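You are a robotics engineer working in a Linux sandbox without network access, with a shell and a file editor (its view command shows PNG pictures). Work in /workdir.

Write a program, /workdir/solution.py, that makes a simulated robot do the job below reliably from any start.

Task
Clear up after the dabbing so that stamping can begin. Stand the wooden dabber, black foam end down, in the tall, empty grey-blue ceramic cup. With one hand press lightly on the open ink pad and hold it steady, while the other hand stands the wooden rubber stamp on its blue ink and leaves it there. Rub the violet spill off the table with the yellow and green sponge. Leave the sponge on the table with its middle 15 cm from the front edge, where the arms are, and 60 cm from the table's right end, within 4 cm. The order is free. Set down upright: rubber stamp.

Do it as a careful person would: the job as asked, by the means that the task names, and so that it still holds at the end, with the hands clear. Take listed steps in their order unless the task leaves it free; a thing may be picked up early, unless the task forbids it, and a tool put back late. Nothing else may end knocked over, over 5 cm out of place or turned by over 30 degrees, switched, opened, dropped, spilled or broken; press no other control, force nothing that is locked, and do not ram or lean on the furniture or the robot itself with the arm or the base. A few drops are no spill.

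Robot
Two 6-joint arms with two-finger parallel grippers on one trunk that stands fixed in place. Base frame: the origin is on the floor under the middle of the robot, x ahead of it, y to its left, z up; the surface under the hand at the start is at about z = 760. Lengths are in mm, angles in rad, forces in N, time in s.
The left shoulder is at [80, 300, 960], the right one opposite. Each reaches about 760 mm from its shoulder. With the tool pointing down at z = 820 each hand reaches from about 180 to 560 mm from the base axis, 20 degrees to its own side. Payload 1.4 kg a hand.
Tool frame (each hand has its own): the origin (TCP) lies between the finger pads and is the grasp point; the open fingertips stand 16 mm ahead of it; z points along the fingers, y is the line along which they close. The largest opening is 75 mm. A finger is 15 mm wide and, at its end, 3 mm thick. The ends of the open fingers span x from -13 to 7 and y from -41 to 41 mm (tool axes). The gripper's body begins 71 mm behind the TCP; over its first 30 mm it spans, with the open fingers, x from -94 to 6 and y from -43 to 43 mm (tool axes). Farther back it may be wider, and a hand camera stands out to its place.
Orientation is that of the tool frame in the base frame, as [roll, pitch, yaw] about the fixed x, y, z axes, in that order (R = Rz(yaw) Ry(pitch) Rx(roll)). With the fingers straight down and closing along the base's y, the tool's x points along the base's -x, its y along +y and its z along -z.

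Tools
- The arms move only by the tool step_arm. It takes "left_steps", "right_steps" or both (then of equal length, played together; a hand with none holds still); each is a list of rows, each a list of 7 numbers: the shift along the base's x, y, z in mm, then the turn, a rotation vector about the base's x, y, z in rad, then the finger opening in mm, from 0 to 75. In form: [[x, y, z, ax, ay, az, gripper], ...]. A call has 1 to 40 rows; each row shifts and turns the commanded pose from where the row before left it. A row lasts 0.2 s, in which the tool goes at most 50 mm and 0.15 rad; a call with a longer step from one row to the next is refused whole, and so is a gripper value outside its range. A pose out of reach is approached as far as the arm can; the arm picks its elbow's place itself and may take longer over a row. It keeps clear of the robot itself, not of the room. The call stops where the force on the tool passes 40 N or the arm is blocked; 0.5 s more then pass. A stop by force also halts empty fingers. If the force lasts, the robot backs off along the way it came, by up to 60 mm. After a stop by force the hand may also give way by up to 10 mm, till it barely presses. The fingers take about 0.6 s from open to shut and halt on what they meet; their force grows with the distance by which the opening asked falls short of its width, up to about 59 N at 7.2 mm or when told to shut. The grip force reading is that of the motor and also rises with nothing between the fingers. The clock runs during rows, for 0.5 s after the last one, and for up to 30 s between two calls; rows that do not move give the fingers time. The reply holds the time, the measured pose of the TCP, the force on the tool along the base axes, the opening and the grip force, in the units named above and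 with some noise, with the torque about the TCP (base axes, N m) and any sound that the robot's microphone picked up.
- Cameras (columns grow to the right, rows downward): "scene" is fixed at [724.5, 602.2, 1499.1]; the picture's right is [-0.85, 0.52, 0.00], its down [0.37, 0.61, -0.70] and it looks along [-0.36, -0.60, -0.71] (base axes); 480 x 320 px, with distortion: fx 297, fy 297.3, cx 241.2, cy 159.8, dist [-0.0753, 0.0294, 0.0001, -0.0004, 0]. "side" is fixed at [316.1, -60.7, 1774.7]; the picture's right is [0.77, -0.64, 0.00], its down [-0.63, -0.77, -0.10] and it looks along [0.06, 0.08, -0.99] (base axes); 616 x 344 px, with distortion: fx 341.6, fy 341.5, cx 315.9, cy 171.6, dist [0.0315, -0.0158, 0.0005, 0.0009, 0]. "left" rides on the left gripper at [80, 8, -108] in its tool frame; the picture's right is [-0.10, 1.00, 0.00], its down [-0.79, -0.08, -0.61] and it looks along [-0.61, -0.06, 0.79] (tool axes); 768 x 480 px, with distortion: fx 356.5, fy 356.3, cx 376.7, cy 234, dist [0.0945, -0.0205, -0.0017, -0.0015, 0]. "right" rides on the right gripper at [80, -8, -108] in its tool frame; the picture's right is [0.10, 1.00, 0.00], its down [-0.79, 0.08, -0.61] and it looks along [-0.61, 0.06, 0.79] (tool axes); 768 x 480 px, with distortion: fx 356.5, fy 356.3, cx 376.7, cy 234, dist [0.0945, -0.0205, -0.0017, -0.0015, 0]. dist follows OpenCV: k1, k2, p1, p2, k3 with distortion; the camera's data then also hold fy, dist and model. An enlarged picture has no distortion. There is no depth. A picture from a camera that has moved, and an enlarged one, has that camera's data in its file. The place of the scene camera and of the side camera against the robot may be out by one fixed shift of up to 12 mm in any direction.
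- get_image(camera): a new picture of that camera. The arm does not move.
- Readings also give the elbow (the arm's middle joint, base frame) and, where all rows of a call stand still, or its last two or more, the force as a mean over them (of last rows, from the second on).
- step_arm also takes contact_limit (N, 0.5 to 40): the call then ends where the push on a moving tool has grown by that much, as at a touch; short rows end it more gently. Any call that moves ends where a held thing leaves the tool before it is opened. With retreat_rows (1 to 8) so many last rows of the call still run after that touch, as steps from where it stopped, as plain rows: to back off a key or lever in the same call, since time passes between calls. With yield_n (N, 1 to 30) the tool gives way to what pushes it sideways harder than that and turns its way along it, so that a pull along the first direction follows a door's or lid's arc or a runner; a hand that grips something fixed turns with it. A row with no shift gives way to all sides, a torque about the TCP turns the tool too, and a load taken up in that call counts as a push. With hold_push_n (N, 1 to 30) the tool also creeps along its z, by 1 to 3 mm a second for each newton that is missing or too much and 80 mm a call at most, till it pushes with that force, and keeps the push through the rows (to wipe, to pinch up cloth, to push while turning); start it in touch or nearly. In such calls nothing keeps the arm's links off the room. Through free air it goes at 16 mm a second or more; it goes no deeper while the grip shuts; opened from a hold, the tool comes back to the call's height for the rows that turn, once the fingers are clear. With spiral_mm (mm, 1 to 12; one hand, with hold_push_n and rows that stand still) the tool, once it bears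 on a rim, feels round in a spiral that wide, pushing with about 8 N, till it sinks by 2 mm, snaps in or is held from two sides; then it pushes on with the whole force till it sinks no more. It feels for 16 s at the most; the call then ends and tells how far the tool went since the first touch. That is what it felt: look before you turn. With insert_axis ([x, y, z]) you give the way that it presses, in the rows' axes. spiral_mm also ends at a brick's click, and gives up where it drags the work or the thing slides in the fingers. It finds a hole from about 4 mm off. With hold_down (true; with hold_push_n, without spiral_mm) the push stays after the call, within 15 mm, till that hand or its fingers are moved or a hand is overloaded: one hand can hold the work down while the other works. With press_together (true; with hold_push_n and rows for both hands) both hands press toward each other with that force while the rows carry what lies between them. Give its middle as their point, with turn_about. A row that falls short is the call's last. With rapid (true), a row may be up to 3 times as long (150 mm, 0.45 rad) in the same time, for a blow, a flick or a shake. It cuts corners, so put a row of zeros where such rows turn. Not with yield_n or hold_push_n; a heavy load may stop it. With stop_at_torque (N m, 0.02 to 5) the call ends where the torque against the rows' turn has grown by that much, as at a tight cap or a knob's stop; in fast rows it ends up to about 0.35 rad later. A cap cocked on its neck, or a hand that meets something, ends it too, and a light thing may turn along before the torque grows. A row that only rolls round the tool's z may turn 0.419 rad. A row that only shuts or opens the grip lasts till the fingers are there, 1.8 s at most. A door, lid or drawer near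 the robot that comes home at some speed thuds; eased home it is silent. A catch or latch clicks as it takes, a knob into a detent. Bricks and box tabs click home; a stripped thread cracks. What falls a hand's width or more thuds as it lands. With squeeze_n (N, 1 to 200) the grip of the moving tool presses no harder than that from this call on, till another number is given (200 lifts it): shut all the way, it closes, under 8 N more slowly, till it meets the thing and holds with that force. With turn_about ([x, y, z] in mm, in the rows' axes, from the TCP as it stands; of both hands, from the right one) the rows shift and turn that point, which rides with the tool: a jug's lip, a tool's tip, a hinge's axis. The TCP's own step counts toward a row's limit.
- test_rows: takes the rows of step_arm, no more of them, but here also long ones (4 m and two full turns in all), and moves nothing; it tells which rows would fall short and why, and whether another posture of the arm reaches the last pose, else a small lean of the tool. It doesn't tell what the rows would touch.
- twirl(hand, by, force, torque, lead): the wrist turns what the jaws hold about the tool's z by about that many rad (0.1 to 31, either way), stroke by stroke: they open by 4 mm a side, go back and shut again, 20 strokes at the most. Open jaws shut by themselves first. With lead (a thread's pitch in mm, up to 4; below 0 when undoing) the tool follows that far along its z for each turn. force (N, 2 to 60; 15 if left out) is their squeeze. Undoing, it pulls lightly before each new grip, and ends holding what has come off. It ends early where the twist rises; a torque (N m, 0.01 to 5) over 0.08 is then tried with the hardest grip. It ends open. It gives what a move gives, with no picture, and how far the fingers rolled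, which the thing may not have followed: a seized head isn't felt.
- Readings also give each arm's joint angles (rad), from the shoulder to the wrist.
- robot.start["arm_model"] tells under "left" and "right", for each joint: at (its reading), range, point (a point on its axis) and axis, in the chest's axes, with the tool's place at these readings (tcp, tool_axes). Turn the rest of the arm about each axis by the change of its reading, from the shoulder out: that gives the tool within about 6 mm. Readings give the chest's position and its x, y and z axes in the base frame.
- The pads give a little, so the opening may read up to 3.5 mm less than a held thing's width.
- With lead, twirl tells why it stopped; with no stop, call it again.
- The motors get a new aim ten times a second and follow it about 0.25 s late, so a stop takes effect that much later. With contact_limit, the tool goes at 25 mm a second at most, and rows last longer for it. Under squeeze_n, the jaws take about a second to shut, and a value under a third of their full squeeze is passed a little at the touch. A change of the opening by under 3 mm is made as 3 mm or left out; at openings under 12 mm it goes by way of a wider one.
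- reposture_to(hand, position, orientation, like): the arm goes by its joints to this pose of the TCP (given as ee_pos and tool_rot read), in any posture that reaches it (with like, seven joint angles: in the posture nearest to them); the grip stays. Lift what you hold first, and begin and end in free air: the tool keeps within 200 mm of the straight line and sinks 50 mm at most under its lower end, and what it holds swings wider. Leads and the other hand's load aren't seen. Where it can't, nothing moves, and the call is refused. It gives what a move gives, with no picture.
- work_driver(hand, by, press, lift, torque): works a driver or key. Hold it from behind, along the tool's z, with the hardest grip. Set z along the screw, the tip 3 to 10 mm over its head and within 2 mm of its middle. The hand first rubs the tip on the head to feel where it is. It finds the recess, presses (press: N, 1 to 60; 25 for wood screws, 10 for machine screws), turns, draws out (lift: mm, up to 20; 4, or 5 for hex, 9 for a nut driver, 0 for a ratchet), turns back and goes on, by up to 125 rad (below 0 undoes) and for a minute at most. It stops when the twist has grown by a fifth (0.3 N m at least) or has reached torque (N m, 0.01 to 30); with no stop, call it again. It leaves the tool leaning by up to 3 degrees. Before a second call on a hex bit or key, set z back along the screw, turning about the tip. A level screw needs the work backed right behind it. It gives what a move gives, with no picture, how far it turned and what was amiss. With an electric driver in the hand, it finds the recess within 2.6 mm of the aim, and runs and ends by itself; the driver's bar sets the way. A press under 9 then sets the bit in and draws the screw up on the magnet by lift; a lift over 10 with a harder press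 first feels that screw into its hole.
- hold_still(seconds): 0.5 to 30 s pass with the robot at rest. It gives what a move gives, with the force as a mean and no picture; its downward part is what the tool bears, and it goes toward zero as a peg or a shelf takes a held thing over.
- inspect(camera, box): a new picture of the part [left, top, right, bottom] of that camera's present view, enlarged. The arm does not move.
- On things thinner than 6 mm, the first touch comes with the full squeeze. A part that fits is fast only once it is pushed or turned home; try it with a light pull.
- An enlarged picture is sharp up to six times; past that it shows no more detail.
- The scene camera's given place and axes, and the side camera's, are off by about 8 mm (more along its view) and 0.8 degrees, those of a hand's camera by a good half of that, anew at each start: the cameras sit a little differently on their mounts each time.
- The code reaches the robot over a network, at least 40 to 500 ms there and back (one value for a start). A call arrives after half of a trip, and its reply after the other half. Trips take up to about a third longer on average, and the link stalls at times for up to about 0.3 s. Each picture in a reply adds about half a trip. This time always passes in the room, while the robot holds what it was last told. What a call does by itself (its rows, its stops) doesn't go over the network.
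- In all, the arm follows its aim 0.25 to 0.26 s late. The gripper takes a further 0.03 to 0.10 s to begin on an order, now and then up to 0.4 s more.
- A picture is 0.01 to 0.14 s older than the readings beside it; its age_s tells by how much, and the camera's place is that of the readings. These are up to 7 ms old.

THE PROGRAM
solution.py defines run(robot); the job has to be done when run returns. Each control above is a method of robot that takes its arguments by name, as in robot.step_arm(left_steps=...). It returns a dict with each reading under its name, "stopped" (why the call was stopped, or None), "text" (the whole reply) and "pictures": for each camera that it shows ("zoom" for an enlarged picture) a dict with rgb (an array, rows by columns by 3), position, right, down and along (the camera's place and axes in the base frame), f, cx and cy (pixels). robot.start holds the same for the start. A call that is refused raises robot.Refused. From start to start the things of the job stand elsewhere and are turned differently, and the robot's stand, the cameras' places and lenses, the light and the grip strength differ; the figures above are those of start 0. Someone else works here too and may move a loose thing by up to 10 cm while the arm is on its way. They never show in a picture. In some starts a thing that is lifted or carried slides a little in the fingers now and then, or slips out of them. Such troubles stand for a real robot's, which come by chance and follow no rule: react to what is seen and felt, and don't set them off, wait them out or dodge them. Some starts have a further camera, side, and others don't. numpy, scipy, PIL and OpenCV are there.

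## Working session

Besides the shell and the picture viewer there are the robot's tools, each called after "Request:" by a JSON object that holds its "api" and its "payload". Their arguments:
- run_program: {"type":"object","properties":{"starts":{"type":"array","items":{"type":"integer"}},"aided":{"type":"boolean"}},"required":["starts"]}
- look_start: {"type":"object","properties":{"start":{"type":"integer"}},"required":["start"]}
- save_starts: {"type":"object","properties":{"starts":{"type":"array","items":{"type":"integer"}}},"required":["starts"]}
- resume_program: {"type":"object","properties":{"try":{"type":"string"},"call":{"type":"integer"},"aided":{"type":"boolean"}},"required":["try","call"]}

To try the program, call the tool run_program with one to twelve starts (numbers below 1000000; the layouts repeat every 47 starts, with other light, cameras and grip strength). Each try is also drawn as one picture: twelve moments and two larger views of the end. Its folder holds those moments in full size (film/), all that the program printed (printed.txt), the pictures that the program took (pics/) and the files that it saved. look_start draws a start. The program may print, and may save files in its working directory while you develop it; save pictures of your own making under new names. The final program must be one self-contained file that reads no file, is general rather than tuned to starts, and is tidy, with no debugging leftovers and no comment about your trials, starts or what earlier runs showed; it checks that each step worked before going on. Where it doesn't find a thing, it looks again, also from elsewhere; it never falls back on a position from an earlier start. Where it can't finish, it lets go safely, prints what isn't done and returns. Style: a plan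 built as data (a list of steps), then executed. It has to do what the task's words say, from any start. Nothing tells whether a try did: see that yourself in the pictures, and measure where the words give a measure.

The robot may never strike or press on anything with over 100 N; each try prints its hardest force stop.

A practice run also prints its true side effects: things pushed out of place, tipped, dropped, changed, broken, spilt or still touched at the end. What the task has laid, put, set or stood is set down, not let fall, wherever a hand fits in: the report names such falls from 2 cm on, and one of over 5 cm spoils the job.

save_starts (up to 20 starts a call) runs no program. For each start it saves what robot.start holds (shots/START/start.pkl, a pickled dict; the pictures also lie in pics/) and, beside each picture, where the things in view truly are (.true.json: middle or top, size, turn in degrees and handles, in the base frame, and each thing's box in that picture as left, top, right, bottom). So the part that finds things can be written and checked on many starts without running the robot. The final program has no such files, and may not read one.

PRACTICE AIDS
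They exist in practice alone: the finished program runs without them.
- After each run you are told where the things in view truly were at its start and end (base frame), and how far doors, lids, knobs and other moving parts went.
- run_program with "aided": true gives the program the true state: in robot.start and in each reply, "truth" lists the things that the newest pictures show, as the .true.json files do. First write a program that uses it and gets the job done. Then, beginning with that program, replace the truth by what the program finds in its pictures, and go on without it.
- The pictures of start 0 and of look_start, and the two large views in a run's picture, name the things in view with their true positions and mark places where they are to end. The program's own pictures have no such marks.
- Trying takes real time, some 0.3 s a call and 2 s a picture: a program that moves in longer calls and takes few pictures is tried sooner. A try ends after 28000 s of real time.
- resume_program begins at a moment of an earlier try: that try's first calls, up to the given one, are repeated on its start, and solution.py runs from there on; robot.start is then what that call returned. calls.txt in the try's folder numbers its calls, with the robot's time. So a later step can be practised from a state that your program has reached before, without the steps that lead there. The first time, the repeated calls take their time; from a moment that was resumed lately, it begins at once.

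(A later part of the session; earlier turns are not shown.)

```bash
cd /workdir; ls runs | tail -8; cat dev/lg.sh; wc -l dev/p*.py; cd dev; ./lg.sh 023_start12 200 | head -150
```

```text
018_start7
019_start7
020_start7
021_start12
023_start12
023_start22
023_start32
023_start7
#!/bin/bash
# lg.sh RUN : notes, stops
grep -E "NOTE|stopped|SETBACK| NO " /workdir/runs/$1/log.txt | grep -v "dabber NO" | cut -c1-${2:-170}
  388 dev/p1_vision.py
  164 dev/p2_arm.py
  151 dev/p3_find.py
   58 dev/p3b_table.py
  247 dev/p4_rig.py
  221 dev/p5_eyes.py
  263 dev/p6_handle.py
  438 dev/p7_job.py
 1930 total
   0.0 #0 NOTE STEP find the things
   0.0 #0 NOTE TRY
   7.0 #11     sight side cup NO [0.42, 1.0, 1.08] [ 1.3 -1.7 15.3] err [4.7 2.  0.5] tilt 0
   7.0 #15 NOTE STEP stand the dabber in the cup
   7.0 #15 NOTE TRY
  25.3 #24 NOTE moved varnish dabber [-1.  2.  0.] to [486.  27. 810.] tilt 0
  36.0 #31     sight right cup NO [0.0, 0.0, 26.57] [ 6.3 -1.6 15.7] err [2.6 0.6 0.5] tilt 0
  36.0 #31     sight right cup NO [0.3, 0.63, 9.54] [ 3.8  3.4 -8.9] err [ 30.4 134.8   0.5] tilt 0
  36.0 #32     sight scene cup NO [0.4, 1.0, 2.95] [ 0.2 -1.   1.5] err [2.6 0.6 0.5] tilt 0
  47.8 #40 NOTE moved varnish dabber [ 0. -3. -6.] to [613.  -9. 816.] tilt 0
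  53.2 #45 NOTE wood in cup 132.0252880109265
  53.2 #45 NOTE STEP stand the stamp on the held pad
  53.2 #45 NOTE TRY
  57.3 #46 NOTE press left 0.12753224561106524 0.6551687010952296 [-57.5 -69.3  26.8]
  57.3 #46 NOTE press right 1.4315777489569443 0.47484767802380645 [ 43.3 -78.3  22.9]
  71.8 #58 NOTE moved rubber stamp [2. 2. 1.] to [464. 370. 800.] tilt 3
  73.2 #60     sight left cup NO [0.42, 1.0, 1.84] [-3.7 -1.   0.4] err [3.3 2.  0.5] tilt 0
  73.2 #60 NOTE press right 1.552859536339302 0.5169954755615891 [ 43.3 -78.3  22.9]
  81.3 #65     sight right pad NO [0.0, 0.0, 12.68] [-8.4 -6.5  5.7] err [1.8 1.3 0. ] tilt 0
  81.3 #65     sight right pad NO [0.0, 0.0, 12.68] [-8.4 -6.5  5.7] err [1.8 1.3 0. ] tilt 0
  81.3 #65     sight right pad NO [0.01, 0.24, 0.28] [ 6.8 -2.9 -0.4] err [-36.4 -21.8   0. ] tilt 0
  81.3 #65     sight right pad NO [0.0, 0.0, 1.81] [1.6 2.7 4.2] err [-37.6  20.8   0. ] tilt 0
  81.3 #65     sight right pad NO [0.0, 0.0, 1.01] [-4.7 -0.2  0.9] err [-65.    2.2   0. ] tilt 0
  94.2 #71 NOTE SETBACK the right hand does not get to its place
 102.1 #75     sight scene cup NO [0.42, 1.0, 5.98] [ 0.4 -1.2  5.4] err [3.3 1.9 0.5] tilt 0
 120.4 #89 NOTE TRY
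 120.4 #89 NOTE press left 0.13164336379882358 0.6707990289448977 [-56.6 -72.2  25.6]
 120.4 #89 NOTE press right 1.371546470129113 0.4516069688342028 [ 43.3 -78.3  22.9]
 132.8 #98 NOTE press right 1.3401698937219622 0.4417382549583071 [ 43.2 -78.3  22.9]
 142.5 #104     sight right pad NO [0.0, 0.0, 9.63] [-9.2 -4.   6.6] err [0.5 0.5 0. ] tilt 0
 142.5 #104     sight right pad NO [0.0, 0.0, 9.63] [-9.2 -4.   6.6] err [0.5 0.5 0. ] tilt 0
 142.5 #104     sight right pad NO [0.0, 0.25, 0.0] [-0.4 -0.9 -0. ] err [-37.6  -8.5   0. ] tilt 0
 152.1 #110 NOTE SETBACK the right hand does not get to its place
 159.3 #113     sight scene cup NO [0.42, 1.0, 2.59] [1.8 2.3 5.9] err [-1.   0.4  0.5] tilt 0
 174.7 #124 NOTE TRY
 174.7 #124 NOTE press left 0.17813434061965494 0.65483090627551 [-57.5 -69.2  26.8]
 174.7 #124 NOTE press right 1.2346671948287913 0.45792032628359247 [ 43.2 -78.3  22.9]
 191.8 #138 NOTE press right 1.4290784279062376 0.44447370954648524 [ 43.2 -78.3  22.9]
 201.5 #143     sight right pad NO [0.0, 0.0, 14.0] [-8.3 -6.6  6.3] err [-0.1  0.6  0. ] tilt 0
 201.5 #143     sight right pad NO [0.0, 0.0, 14.0] [-8.3 -6.6  6.3] err [-0.1  0.6  0. ] tilt 0
 201.5 #143     sight right pad NO [0.0, 0.0, 0.73] [-6.9 -5.7  2.3] err [-64.5  20.8   0. ] tilt 0
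 201.5 #143     sight right pad NO [0.0, 0.0, 1.8] [  7.6 -28.6   0.6] err [-40.2 -15.3   0. ] tilt 0
 201.5 #143     sight right pad NO [0.0, 0.0, 0.15] [ 6.  -0.2  0.8] err [-33.6  23.1   0. ] tilt 0
 211.9 #145 NOTE moved varnish dabber [63. -2.  1.] to [675. -10. 817.] tilt 3
 211.9 #145 NOTE moved brush pot [61. -5.  0.] to [670. -12. 807.] tilt 0
 220.6 #146 NOTE moved varnish dabber [ 2. -6.  0.] to [677. -16. 817.] tilt 5
 220.6 #146 NOTE moved brush pot [ 3. -8.  1.] to [673. -20. 808.] tilt 0
 228.8 #151 NOTE SETBACK the right hand does not get to its place
 231.8 #153 NOTE moved varnish dabber [ 0. -2.  0.] to [677. -17. 817.] tilt 4
 233.2 #154 NOTE moved varnish dabber [ 0. -3. -1.] to [677. -20. 816.] tilt 0
 239.8 #156     sight scene cup NO [0.0, 1.0, 0.03] [0.3 0.4 0.6] err [-65.   12.2   0.5] tilt 0
 258.4 #169 NOTE TRY
 258.4 #169 NOTE press left 0.015302453646908964 0.6915926847934639 [-59.1 -14.2  25.6]
 258.4 #169 NOTE press right 1.5214339129085053 0.6953716537125585 [ 54.4 -75.3  24.3]
 268.6 #178     sight left cup NO [0.44, 0.74, 0.41] [-0.6  0.6  1.8] err [-1.  -0.   0.5] tilt 0
 276.9 #184 NOTE moved rubber stamp [ 0. -2.  0.] to [513.  55. 799.] tilt 1
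 278.4 #186     sight left cup NO [0.43, 0.89, 1.04] [-1.4  1.2  0.7] err [-0.9 -0.2  0.5] tilt 0
 278.4 #186 NOTE press right 1.6703522174726797 0.6953633182639414 [ 54.4 -75.2  24.3]
 299.8 #197 NOTE pressed [-2.7 -1.3 -2.2]
 299.8 #197 NOTE hold 46.86822750924992 -64.96937347001665 15.597858374694056 [1.3, 1.0, 4.4]
 307.7 #201     sight left cup NO [0.41, 0.89, 4.15] [-2.   4.   1.8] err [-0.5  0.5  0.5] tilt 0
 307.7 #201     sight left pad NO [0.0, 0.0, 38.66] [11.9  9.   9.2] err [-2.5 -0.8  0. ] tilt 0
 311.3 #204 NOTE hold 58.83024191196229 -61.696186650647746 14.970665417497912 [0.1, 0.3, 5.7]
 336.7 #216 NOTE stamp [2.7 2.  0. ] 177.24109952124076
 336.7 #216 NOTE STEP measure the table's right front corner
 336.7 #216 NOTE TRY
 340.4 #219 NOTE front 1603.8386993408203 [339.  -0. 760.] 0.20000000000000373
 340.4 #219 NOTE end scene 317.9793296813965 [ 412.  -846.8  760. ] 10.035411659725002
 340.4 #219 NOTE end side 0.0 [ 411.9 -818.8  760. ] 5.809058686997121
 345.0 #221 NOTE end right 168.18331489562988 [ 412.4 -858.3  760. ] 6.971648672600065
 347.4 #223 NOTE end right 121.7089708328247 [ 412.  -857.8  760. ] 7.283619514468307
 347.4 #223 NOTE corner (array([ 342., -856.,  760.]), array([ 489.9, -255.5,  760. ]))
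 347.4 #223 NOTE STEP rub the spill off
 347.4 #223 NOTE TRY
 351.5 #226 NOTE stains scene [5364, 2140, 54036]
 351.5 #228 NOTE stains side [5408, 2080, 49532]
 355.3 #230 NOTE stains right [2580, 3632, 45940]
 371.2 #241 NOTE moved sponge [ 2. -1.  1.] to [ 467. -199.  777.] tilt None
 374.0 #244 NOTE rub [1.  1.  1.  1.  0.9 1.  1.  1.  0.9 0.  0.  0.  0.  0.  0.  0.  0.  0.  0.  0.  0.7 0.8 0.8 1. ]
 450.8 #290 NOTE moved sponge [ 0.  1. -3.] to [ 492. -254.  776.] tilt None
 456.5 #295 NOTE stains scene [0, 8, 56284]
 456.5 #297 NOTE stains side [0, 696, 51800]
 461.2 #299 NOTE stains left [0, 0, 46416]
 467.7 #302 NOTE stains right [0, 0, 49352]
 470.4 #303 NOTE left 0 0
 470.4 #303 NOTE STEP leave the sponge at its place
 473.3 #305 NOTE sponge [ 1.1  0.6 16. ] [ 489.9 -255.5  760. ]
 473.3 #305 NOTE STEP stand the stamp on the held pad
 479.5 #308 NOTE stamp [3.5 3.2 0. ] 176.98168712510164
```

View /workdir/runs/023_start12/film.png

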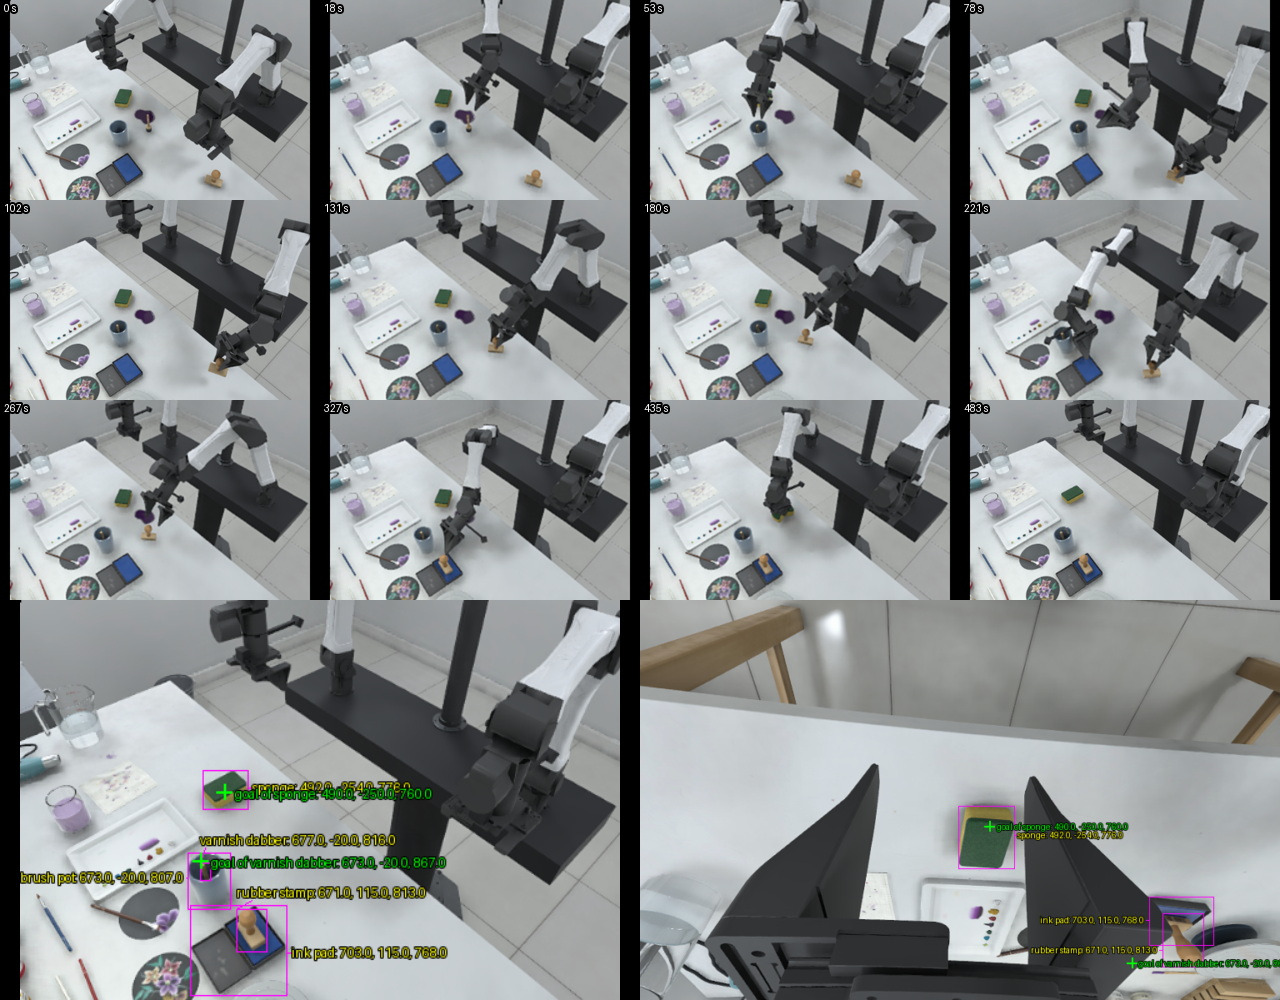

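```bash
cd /workdir/dev; cat p2_arm.py p4_rig.py
```

```text
from p1_vision import *


# ---------------------------------------------------------------- the arms' kinematics

SIDE = {"left": 1.0, "right": -1.0}
OTHER = {"left": "right", "right": "left"}
UPPER_ARM, FOREARM, WRIST, HAND, TCP_OFFSET, ELBOW_OFFSET = 263.95, 252.2, 74.1, 166.1, 44.2, 0.2403
# Usable ranges of base yaw, shoulder, elbow, wrist pitch, wrist yaw and roll.
# The elbow stays bent, as its friction reads as a large force when it is straight.
JOINT_LOW = np.array([-2.3, -1.2, 0.66, -1.5, -1.35, -2.02])
JOINT_HIGH = np.array([2.3, 2.0, 2.90, 1.5, 1.35, 2.02])
SOFTNESS = np.array([1, 1, 1, 5, 5, 5])


def aimed(heading, tilt, roll=0.0):
    """Tool turns whose z leans by tilt from straight down toward heading, then rolled about z."""
    angles = np.stack(np.broadcast_arrays(heading, np.pi - np.asarray(tilt), roll), -1)
    return Rotation.from_euler("ZYZ", angles).as_matrix()


def arm_base(hand):
    return np.array([60.0, 300.0 * SIDE[hand], 960.0])


def joints_for(hand, tools):
    """Joint angles, elbow up, for a row of tool poses; a pose too far away gets a straight elbow."""
    x, z = tools.turn[:, :, 0], tools.turn[:, :, 2]
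    wrist = tools.at - HAND * z - TCP_OFFSET * x - arm_base(hand)
    yaw = np.arctan2(wrist[:, 1], wrist[:, 0])
    across = level(yaw + np.pi / 2)
    pitch = np.arctan2((z * level(yaw)).sum(1), z[:, 2]) % (2 * np.pi)
    out = norm(wrist[:, :2], axis=1) - 20 - WRIST * np.sin(pitch)
    rise = wrist[:, 2] - WRIST * np.cos(pitch)
    bend = np.arccos(np.clip((out ** 2 + rise ** 2 - UPPER_ARM ** 2 - FOREARM ** 2)
                             / (2 * UPPER_ARM * FOREARM), -1, 1))
    shoulder = np.arctan2(out, rise) - np.arctan2(FOREARM * np.sin(bend), UPPER_ARM + FOREARM * np.cos(bend))
    elbow = bend + ELBOW_OFFSET
    unrolled = np.cos(pitch)[:, None] * level(yaw) - np.sin(pitch)[:, None] * UP
    roll = np.arctan2((x * np.cross(z, unrolled)).sum(1), (x * unrolled).sum(1))
    sideways = np.arcsin(np.clip((z * across).sum(1), -1, 1))
    return np.column_stack([yaw, shoulder, elbow, pitch - shoulder - elbow, sideways, roll])


def links_for(hand, joints):
    """The tool poses, and the shoulder, elbow, wrist and wrist motor, for a row of joint angles."""
    yaw, shoulder, elbow, wrist, sideways, roll = joints.T
    ahead = level(yaw)

    def along(angle):
        return np.sin(angle)[:, None] * ahead + np.cos(angle)[:, None] * UP

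    pitch = shoulder + elbow + wrist
    points = [arm_base(hand) + 20 * ahead]
    points.append(points[-1] + UPPER_ARM * along(shoulder))
    points.append(points[-1] + FOREARM * along(shoulder + elbow - ELBOW_OFFSET))
    centre = points[-1] + WRIST * along(pitch)
    unrolled = along(pitch + np.pi / 2)
    points.append(centre - 55 * unrolled)
    z = np.cos(sideways)[:, None] * along(pitch) + np.sin(sideways)[:, None] * level(yaw + np.pi / 2)
    x = np.cos(roll)[:, None] * unrolled + np.sin(roll)[:, None] * np.cross(z, unrolled)
    return Pose(centre + HAND * z + TCP_OFFSET * x, np.stack([x, np.cross(z, x), z], -1)), points


def nudged(hand, tools, offsets):
    """Where a tool pose, or a row of them, gets to if the joints turn a little further."""
    joints = joints_for(hand, Pose.row([tools]))
    moved = links_for(hand, joints + offsets)[0] * links_for(hand, joints)[0].inverse() * tools
    return moved[0] if tools.at.ndim == offsets.ndim == 1 else moved


def leverage(hand, tool):
    """How the turn of each joint shifts and turns the tool."""
    moved = nudged(hand, tool, 1e-4 * np.eye(6))
    return np.hstack([moved.at - tool.at, spin_between(tool.turn, moved.turn)]).T / 1e-4


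def sinking(hand, tool):
    """The shift, 1 mm deep, to command for a push straight down: the soft joints give way aslant."""
    levers = leverage(hand, tool)[:3]
    give = (levers * SOFTNESS) @ levers[2]
    return -give / give[2]


def joint_slack(joints):
    return np.minimum(joints - JOINT_LOW, JOINT_HIGH - joints).min(1)


# ---------------------------------------------------------------- keeping clear

@lru_cache(maxsize=None)
def gripper_balls(opening):
    """Balls (x, y, z, radius in the tool frame) that fill the gripper; the fingertips come first."""
    sections = [(13.5, (4.5, -3), 1.2, 2.5), (3, (3.5, -5, -13), 2, 3.5), (-12, (2, -12, -26), 4, 5),
                (-28, (-2, -20, -42), 7, 9), (-46, (-6, -30, -55, -78), 11, 13),
                (-62, (-8, -32, -56, -80), 13, 14)]
    balls = [(x, sign * (opening / 2 + out), z, radius)
             for z, xs, out, radius in sections for x in xs for sign in (-1, 1)]
    balls += [(x, y, -74, 17) for x in (-10, -44, -78) for y in (-27, 0, 27)]
    balls += [(-44, 0, z, 33) for z in (-105, -135, -170)] + [(-80, 0, -98, 20)]
    balls += [(x, 0, -116, 8) for x in (5, 25, 45, 62)] + [(85, 0, -114, 22)]
    return np.array(balls, float)


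TIP_BALLS, FINGER_BALLS = 10, 22


def arm_balls(hand, joints, tools, opening):
    """The middles and radii of balls that fill an arm, for a row of joint angles and tool poses."""
    shoulder, elbow, wrist, motor = links_for(hand, joints)[1]
    own = gripper_balls(opening)
    links = [motor, wrist, elbow, (shoulder + elbow) / 2] + [wrist + (elbow - wrist) * s for s in (0.25, 0.5, 0.75)]
    return (np.concatenate([tools(own[:, :3]), np.stack(links, 1)], 1),
            np.append(own[:, 3], [42, 48, 50, 45, 45, 45, 45]))


def solids_of(parts):
    """Each part as a box with rounded upright edges: (middle, half sizes, corner radius)."""
    solids = []
    for _, points in parts:
        middle, half = (points.max(0) + points.min(0)) / 2, np.ptp(points, axis=0) / 2
        spare = norm(half[:2]) - norm((points - middle)[:, :2], axis=1).max()
        solids.append((middle, half, min(spare / (np.sqrt(2) - 1), half[:2].min())))
    return solids


SOLIDS = {name: solids_of(parts) for name, parts in SHAPES.items()}
SOLIDS["clutter"] = [(np.array([560.0, -800.0, 90.0]), np.array([320.0, 320.0, 90.0]), 0.0)]
SOLIDS["stand"] = [(np.array([0.0, 0.0, 440.0]), np.array([110.0, 390.0, 440.0]), 0.0),
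                   (np.array([0.0, 0.0, 1300.0]), np.array([45.0, 45.0, 450.0]), 45.0)]


def outside(a, b):
    """The distance to a right-angled corner, from those to its two sides."""
    return np.sqrt(np.maximum(a, 0) ** 2 + np.maximum(b, 0) ** 2) + np.minimum(np.maximum(a, b), 0)


def distance_to(name, pose, points):
    """How far points lie from a thing."""
    x, y, z = np.moveaxis((points - pose.at) @ pose.turn, -1, 0)
    nearest = np.inf
    for middle, half, corner in SOLIDS[name]:
        long, wide = np.abs(x - middle[0]) - half[0] + corner, np.abs(y - middle[1]) - half[1] + corner
        nearest = np.minimum(nearest, outside(outside(long, wide) - corner, np.abs(z - middle[2]) - half[2]))
    return nearest


def shape_points(name, count=60):
    points = np.vstack([points for _, points in SHAPES[name]])
    return points[np.linspace(0, len(points) - 1, count).astype(int)]


def ball_gap(middles, radii, others, far=60.0):
    """The gap between each set of balls in a row and one other set, as far as it matters."""
    centres, sizes = others
    gaps = np.full(middles.shape[:2], far)
    for group in np.array_split(np.arange(len(centres)), 1 + len(centres) // 30):
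        middle = centres[group].mean(0)
        reach = (norm(centres[group] - middle, axis=1) + sizes[group]).max() + radii + far
        near = np.einsum("ijk,ijk->ij", middles - middle, middles - middle) < reach ** 2
        if near.any():
            found = (cdist(centres[group], middles[near]) - sizes[group, None]).min(0)
            gaps[near] = np.minimum(gaps[near], found - np.broadcast_to(radii, near.shape)[near])
    return gaps.min(1)
from p3b_table import *


# ---------------------------------------------------------------- moving the arms

class Setback(Exception):
    """A move or a check did not go as planned."""


class Robot:
    """The robot's controls, with a refused call turned into a setback."""

    def __init__(self, robot):
        self.robot, self.start = robot, robot.start

    def __getattr__(self, name):
        def call(**arguments):
            try:
                return getattr(self.robot, name)(**arguments)
            except self.robot.Refused as refusal:
                raise Setback(f"{name} was refused: {refusal}") from refusal
        return call


class Arms:
    """The two arms: where they truly are, what they can reach without touching anything, and their moves."""

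    def __init__(self, robot, belief):
        self.robot, self.belief, self.readings = robot, belief, robot.start
        self.opening = dict.fromkeys(SIDE, 75.0)
        self.held = {}
        self.front = None
        self.chance = np.random.default_rng(0)

    def width(self, hand):
        return float(self.readings[hand + "_grip_width"])

    def reading(self, hand):
        return Pose(self.readings[hand + "_ee_pos"],
                    Rotation.from_euler("xyz", self.readings[hand + "_tool_rot"]).as_matrix())

    def tool(self, hand):
        return self.belief.as_true(hand, self.reading(hand))

    def joints(self, hand, tools):
        return joints_for(hand, tools) - self.belief.error[hand][6:]

    def balls(self, hand, tools=None, opening=None):
        """Balls that fill an arm as it stands, or in all of some poses."""
        tools = Pose.row([self.tool(hand)]) if tools is None else tools
        middles, radii = arm_balls(hand, self.joints(hand, tools), tools,
                                   self.width(hand) if opening is None else opening)
        return middles.reshape(-1, 3), np.tile(radii, len(tools))

    def standing(self, but=()):
        carried = [name for name, _ in self.held.values()]
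        return {name: pose for name, pose in self.belief.things.items() if name not in (*but, *carried)}

    def clearance(self, hand, joints, tools, opening, touching=(), other=None, gone=()):
        """How near an arm and its load come to anything but the things that fingers and load are to touch.

        To plan ahead, give the balls of the other arm and the things that will be gone by then.
        """
        middles, radii = arm_balls(hand, joints, tools, opening)
        gaps = [(middles[:, TIP_BALLS:, 2] - radii[TIP_BALLS:]).min(1) - TABLE_Z + 12,
                ball_gap(middles, radii, other or self.balls(OTHER[hand])) - 10]
        fixtures = [("stand", Pose(np.zeros(3)))] + [("clutter", self.front)] * (self.front is not None)
        gaps += [(distance_to(name, pose, middles[:, :-5]) - radii[:-5]).min(1) for name, pose in fixtures]
        body = slice(FINGER_BALLS, len(radii))
        if hand in self.held:
            name, grip = self.held[hand]
            load = tools(grip(shape_points(name)))
            gaps.append(0.5 * self.front.inverse()(load.mean(1))[:, 0])
            middles, radii = np.concatenate([middles, load], 1), np.append(radii, np.zeros(load.shape[1]))
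        for name, pose in self.standing(gone).items():
            part = body if name in touching else slice(None)
            gap = (distance_to(name, pose, middles[:, part]) - radii[part]).min(1) + 8 * (name in touching)
            gaps.append(gap * 30 / (30 + max(self.belief.doubt(name) - 5, 0)))
        return np.min(gaps, 0)

    def ease(self, hand, tools, opening, touching=(), other=None, gone=()):
        """For each tool pose: 1 if it is well in reach and clear of everything, down to 0 if it won't do."""
        joints = self.joints(hand, tools)
        ease = ramp(joint_slack(joints), 0.0, 0.25) ** 0.7
        for part in np.array_split(np.flatnonzero(ease), 1 + np.count_nonzero(ease) // 400):
            if len(part):
                gap = self.clearance(hand, joints[part], tools[part], opening, touching, other, gone)
                ease[part] = np.minimum(ease[part], ramp(gap, 3, 35))
        return ease

    def holds(self, hand):
        return self.width(hand) > 2.5 and self.readings[hand + "_grip_force"] > 2.0

    def send(self, hand, rows, **options):
        """Plays rows of shifts and turns; tells whether they ran through."""
        rows = [[*map(float, row), float(self.opening[hand])] for row in rows]
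        for first in range(0, len(rows), 40):
            self.readings = self.robot.step_arm(**{hand + "_steps": rows[first:first + 40]}, **options)
            stopped = self.readings["stopped"]
            if stopped and self.held:
                self.readings = self.robot.hold_still(seconds=1.0)
            self.check_grips()
            if stopped and "held thing left" not in stopped:
                raise Setback(f"the {hand} arm was stopped: {stopped}")
            if stopped:
                return False
        return True

    def check_grips(self):
        for hand in [hand for hand in self.held if not self.holds(hand)]:
            name, grip = self.held.pop(hand)
            self.belief.lose(name, self.tool(hand) * grip)
            raise Setback(f"the {name} slipped out of the fingers")

    def rows(self, hand, path, pace):
        """Rows that follow a row of poses at so many millimetres each."""
        path = self.belief.as_read(hand, path)
        effort = np.maximum(norm(np.diff(path.at, axis=0), axis=1),
                            300 * norm(spin_between(path.turn[:-1], path.turn[1:]), axis=1))
        marks = np.append(0, np.cumsum(effort / pace + 1e-6))
        times = np.linspace(0, marks[-1], int(np.ceil(marks[-1])) + 1)
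        places = np.column_stack([np.interp(times, marks, axis) for axis in path.at.T])
        turns = Slerp(marks, Rotation.from_matrix(path.turn))(times).as_matrix()
        return np.hstack([np.diff(places, axis=0), spin_between(turns[:-1], turns[1:])])

    def follow(self, hand, path, pace, **options):
        """Goes along a row of poses, and takes it up again after a false alarm of a lost load."""
        for _ in range(6):
            tool = self.tool(hand)
            if self.send(hand, self.rows(hand, Pose.row([tool, path]), pace), **options):
                return
            path = path[min(np.argmin(norm(path.at - self.tool(hand).at, axis=1)) + 1, len(path) - 1):]

    def arrive(self, hand, goal, within=2.0, pace=15):
        """Goes straight to a pose, and makes up for what the soft joints leave undone."""
        for _ in range(5):
            tool = self.tool(hand)
            if norm(goal.at - tool.at) < within and norm(spin_between(tool.turn, goal.turn)) < 0.015 * within:
                return
            self.follow(hand, Pose.row([goal]), pace)
        if norm(goal.at - self.tool(hand).at) > within + 8:
            raise Setback(f"the {hand} hand does not get to its place")

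    def touch_down(self, hand, force, rows=8, way=-UP, **options):
        """Lets the tool sink till it bears on something."""
        self.send(hand, np.zeros((rows, 6)), hold_push_n=force, insert_axis=(way / norm(way)).tolist(), **options)

    def bear_on(self, hand, tool, force, rows, **options):
        """Lands the tool at a pose, and presses straight down there."""
        way = sinking(hand, tool)
        self.arrive(hand, tool.shifted(-12 * way), 2.5, 8)
        self.touch_down(hand, force, rows, way, **options)

    def lift_off(self, hand):
        tool = self.tool(hand)
        self.arrive(hand, tool.shifted(-30 * sinking(hand, tool)), 25, 6)
        self.arrive(hand, tool.shifted(40 * UP), 14, 10)

    def drag(self, hand, places, force):
        """Drags the tool, pressed down, from place to place; in the end takes the strain off the soft joints."""
        strain = np.zeros(3)

        def push(shift, pace):
            count = int(norm(shift) / pace) + 1
            return self.send(hand, np.tile(np.append(shift / count, np.zeros(3)), (count, 1)))

        for place in places:
            for share in (1.0, 0.85, 0.85):
                before = self.reading(hand).at
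                shift = share * (place - self.tool(hand).at) * FLAT
                if norm(shift) < 9 or norm(strain + shift * 0.2) > 70:
                    break
                through = push(shift, 9)
                strain = (strain + shift - (self.reading(hand).at - before)) * FLAT * through
                if not through or self.tool(hand).at[2] > place[2] + 9:
                    self.touch_down(hand, force, 5, sinking(hand, self.tool(hand)))
        push(-strain, 15)

    def rise(self, hand, by):
        self.arrive(hand, self.tool(hand).shifted(by * UP), 0.35 * by, by / 4)

    def detours(self, hand, ends):
        """Pairs of joint angles to pass near either end of a way: the arm raised or drawn back, then random ones."""
        raises = np.array([[0, -up - back, 1.3 * back, up - 0.3 * back, 0, 0]
                           for up, back in [(0, 0), (0.1, 0), (0.22, 0), (0.4, 0), (0.15, 0.4), (0.4, 0.5)]])
        vias = []
        for end in ends:
            drawn = Pose.row([end.shifted(0.4 * far * UP - far * end.turn[:, 2]) for far in (60, 140)])
            vias.append(np.vstack([self.joints(hand, Pose.row([end])) + raises, self.joints(hand, drawn)]))
        plain = np.array([(first, last) for first in vias[0] for last in vias[1]])
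        yield plain
        for _ in range(3):
            yield plain + self.chance.normal([0, -0.2, 0, 0, 0, 0], [0.25, 0.2, 0.35, 0.35, 0.25, 0.2], plain.shape)

    def route(self, hand, goal):
        """A way through the air that keeps high and clear of everything."""
        ends = Pose.row([self.tool(hand), goal])
        start, end = self.joints(hand, ends)
        blend = np.column_stack([np.interp(np.linspace(0, 1, 37), [0, 0.2, 0.8, 1], unit) for unit in np.eye(4)])
        best = (np.inf, None, -np.inf)
        for pairs in self.detours(hand, ends):
            for vias in pairs.clip(JOINT_LOW, JOINT_HIGH):
                joints = blend @ [start, *vias, end]
                tools = links_for(hand, joints + self.belief.error[hand][6:])[0]
                steps = np.diff(tools.at, axis=0, prepend=tools.at[:1])
                run, flat = np.cumsum(norm(steps, axis=1)), np.cumsum(norm(steps * FLAT, axis=1))
                high = tools(gripper_balls(0)[:, :3])[..., 2].min(1) - TABLE_Z
                want_high = np.minimum(high[0] + 0.8 * flat, high[-1] + 0.8 * (flat[-1] - flat)).clip(None, 125)
                cost = run[-1] + 8 * (want_high - high).max()
                if cost < best[0]:
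                    gap = self.clearance(hand, joints, tools, max(self.width(hand), self.opening[hand]))
                    want_gap = np.minimum(gap[0] + 0.3 * run, gap[-1] + 0.3 * (run[-1] - run)).clip(None, 40)
                    cost += 40 * (want_gap - gap).max()
                    if cost < best[0]:
                        best = (cost, tools, gap.min() - min(gap[0], gap[-1], 15))
            if best[2] > -2:
                break
        if best[2] < -9:
            raise Setback(f"no clear way for the {hand} arm")
        return best[1][1:]

    def travel(self, hand, goal, within=12.0):
        self.follow(hand, self.route(hand, goal), 24 if hand in self.held else 34)
        self.arrive(hand, goal, within)

    @staticmethod
    def rest(hand):
        return Pose([260, 330 * SIDE[hand], 970], aimed(0, 0))

    def park(self, hand):
        if norm(self.tool(hand).at - self.rest(hand).at) > 30:
            self.travel(hand, self.rest(hand), 25)

    def give_way(self, hand, other):
        """Swings a hand to its own side till it is well clear of where the other arm will be."""
        swung = nudged(hand, self.tool(hand), np.outer(rad(np.arange(0, 61, 6)) * SIDE[hand], np.eye(6)[0]))
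        tools = Pose.row([swung, swung.shifted(70 * UP)])
        ease = np.mean([self.ease(hand, tools, self.width(hand), other=(other[0], other[1] + more)) for more in (-60, 10, 50)], 0)
        best = np.argmax(ease - norm(tools.at - tools.at[0], axis=1) / 1500)
        if best:
            self.travel(hand, tools[best])

    def grip(self, hand, opening, rows=3, **options):
        """Moves the fingers evenly to an opening."""
        steps = [[0.0] * 6 + [float(width)] for width in np.linspace(self.width(hand), opening, rows + 1)[1:].clip(0, 75)]
        self.readings = self.robot.step_arm(**{hand + "_steps": steps}, **options)
        self.opening[hand] = opening
```

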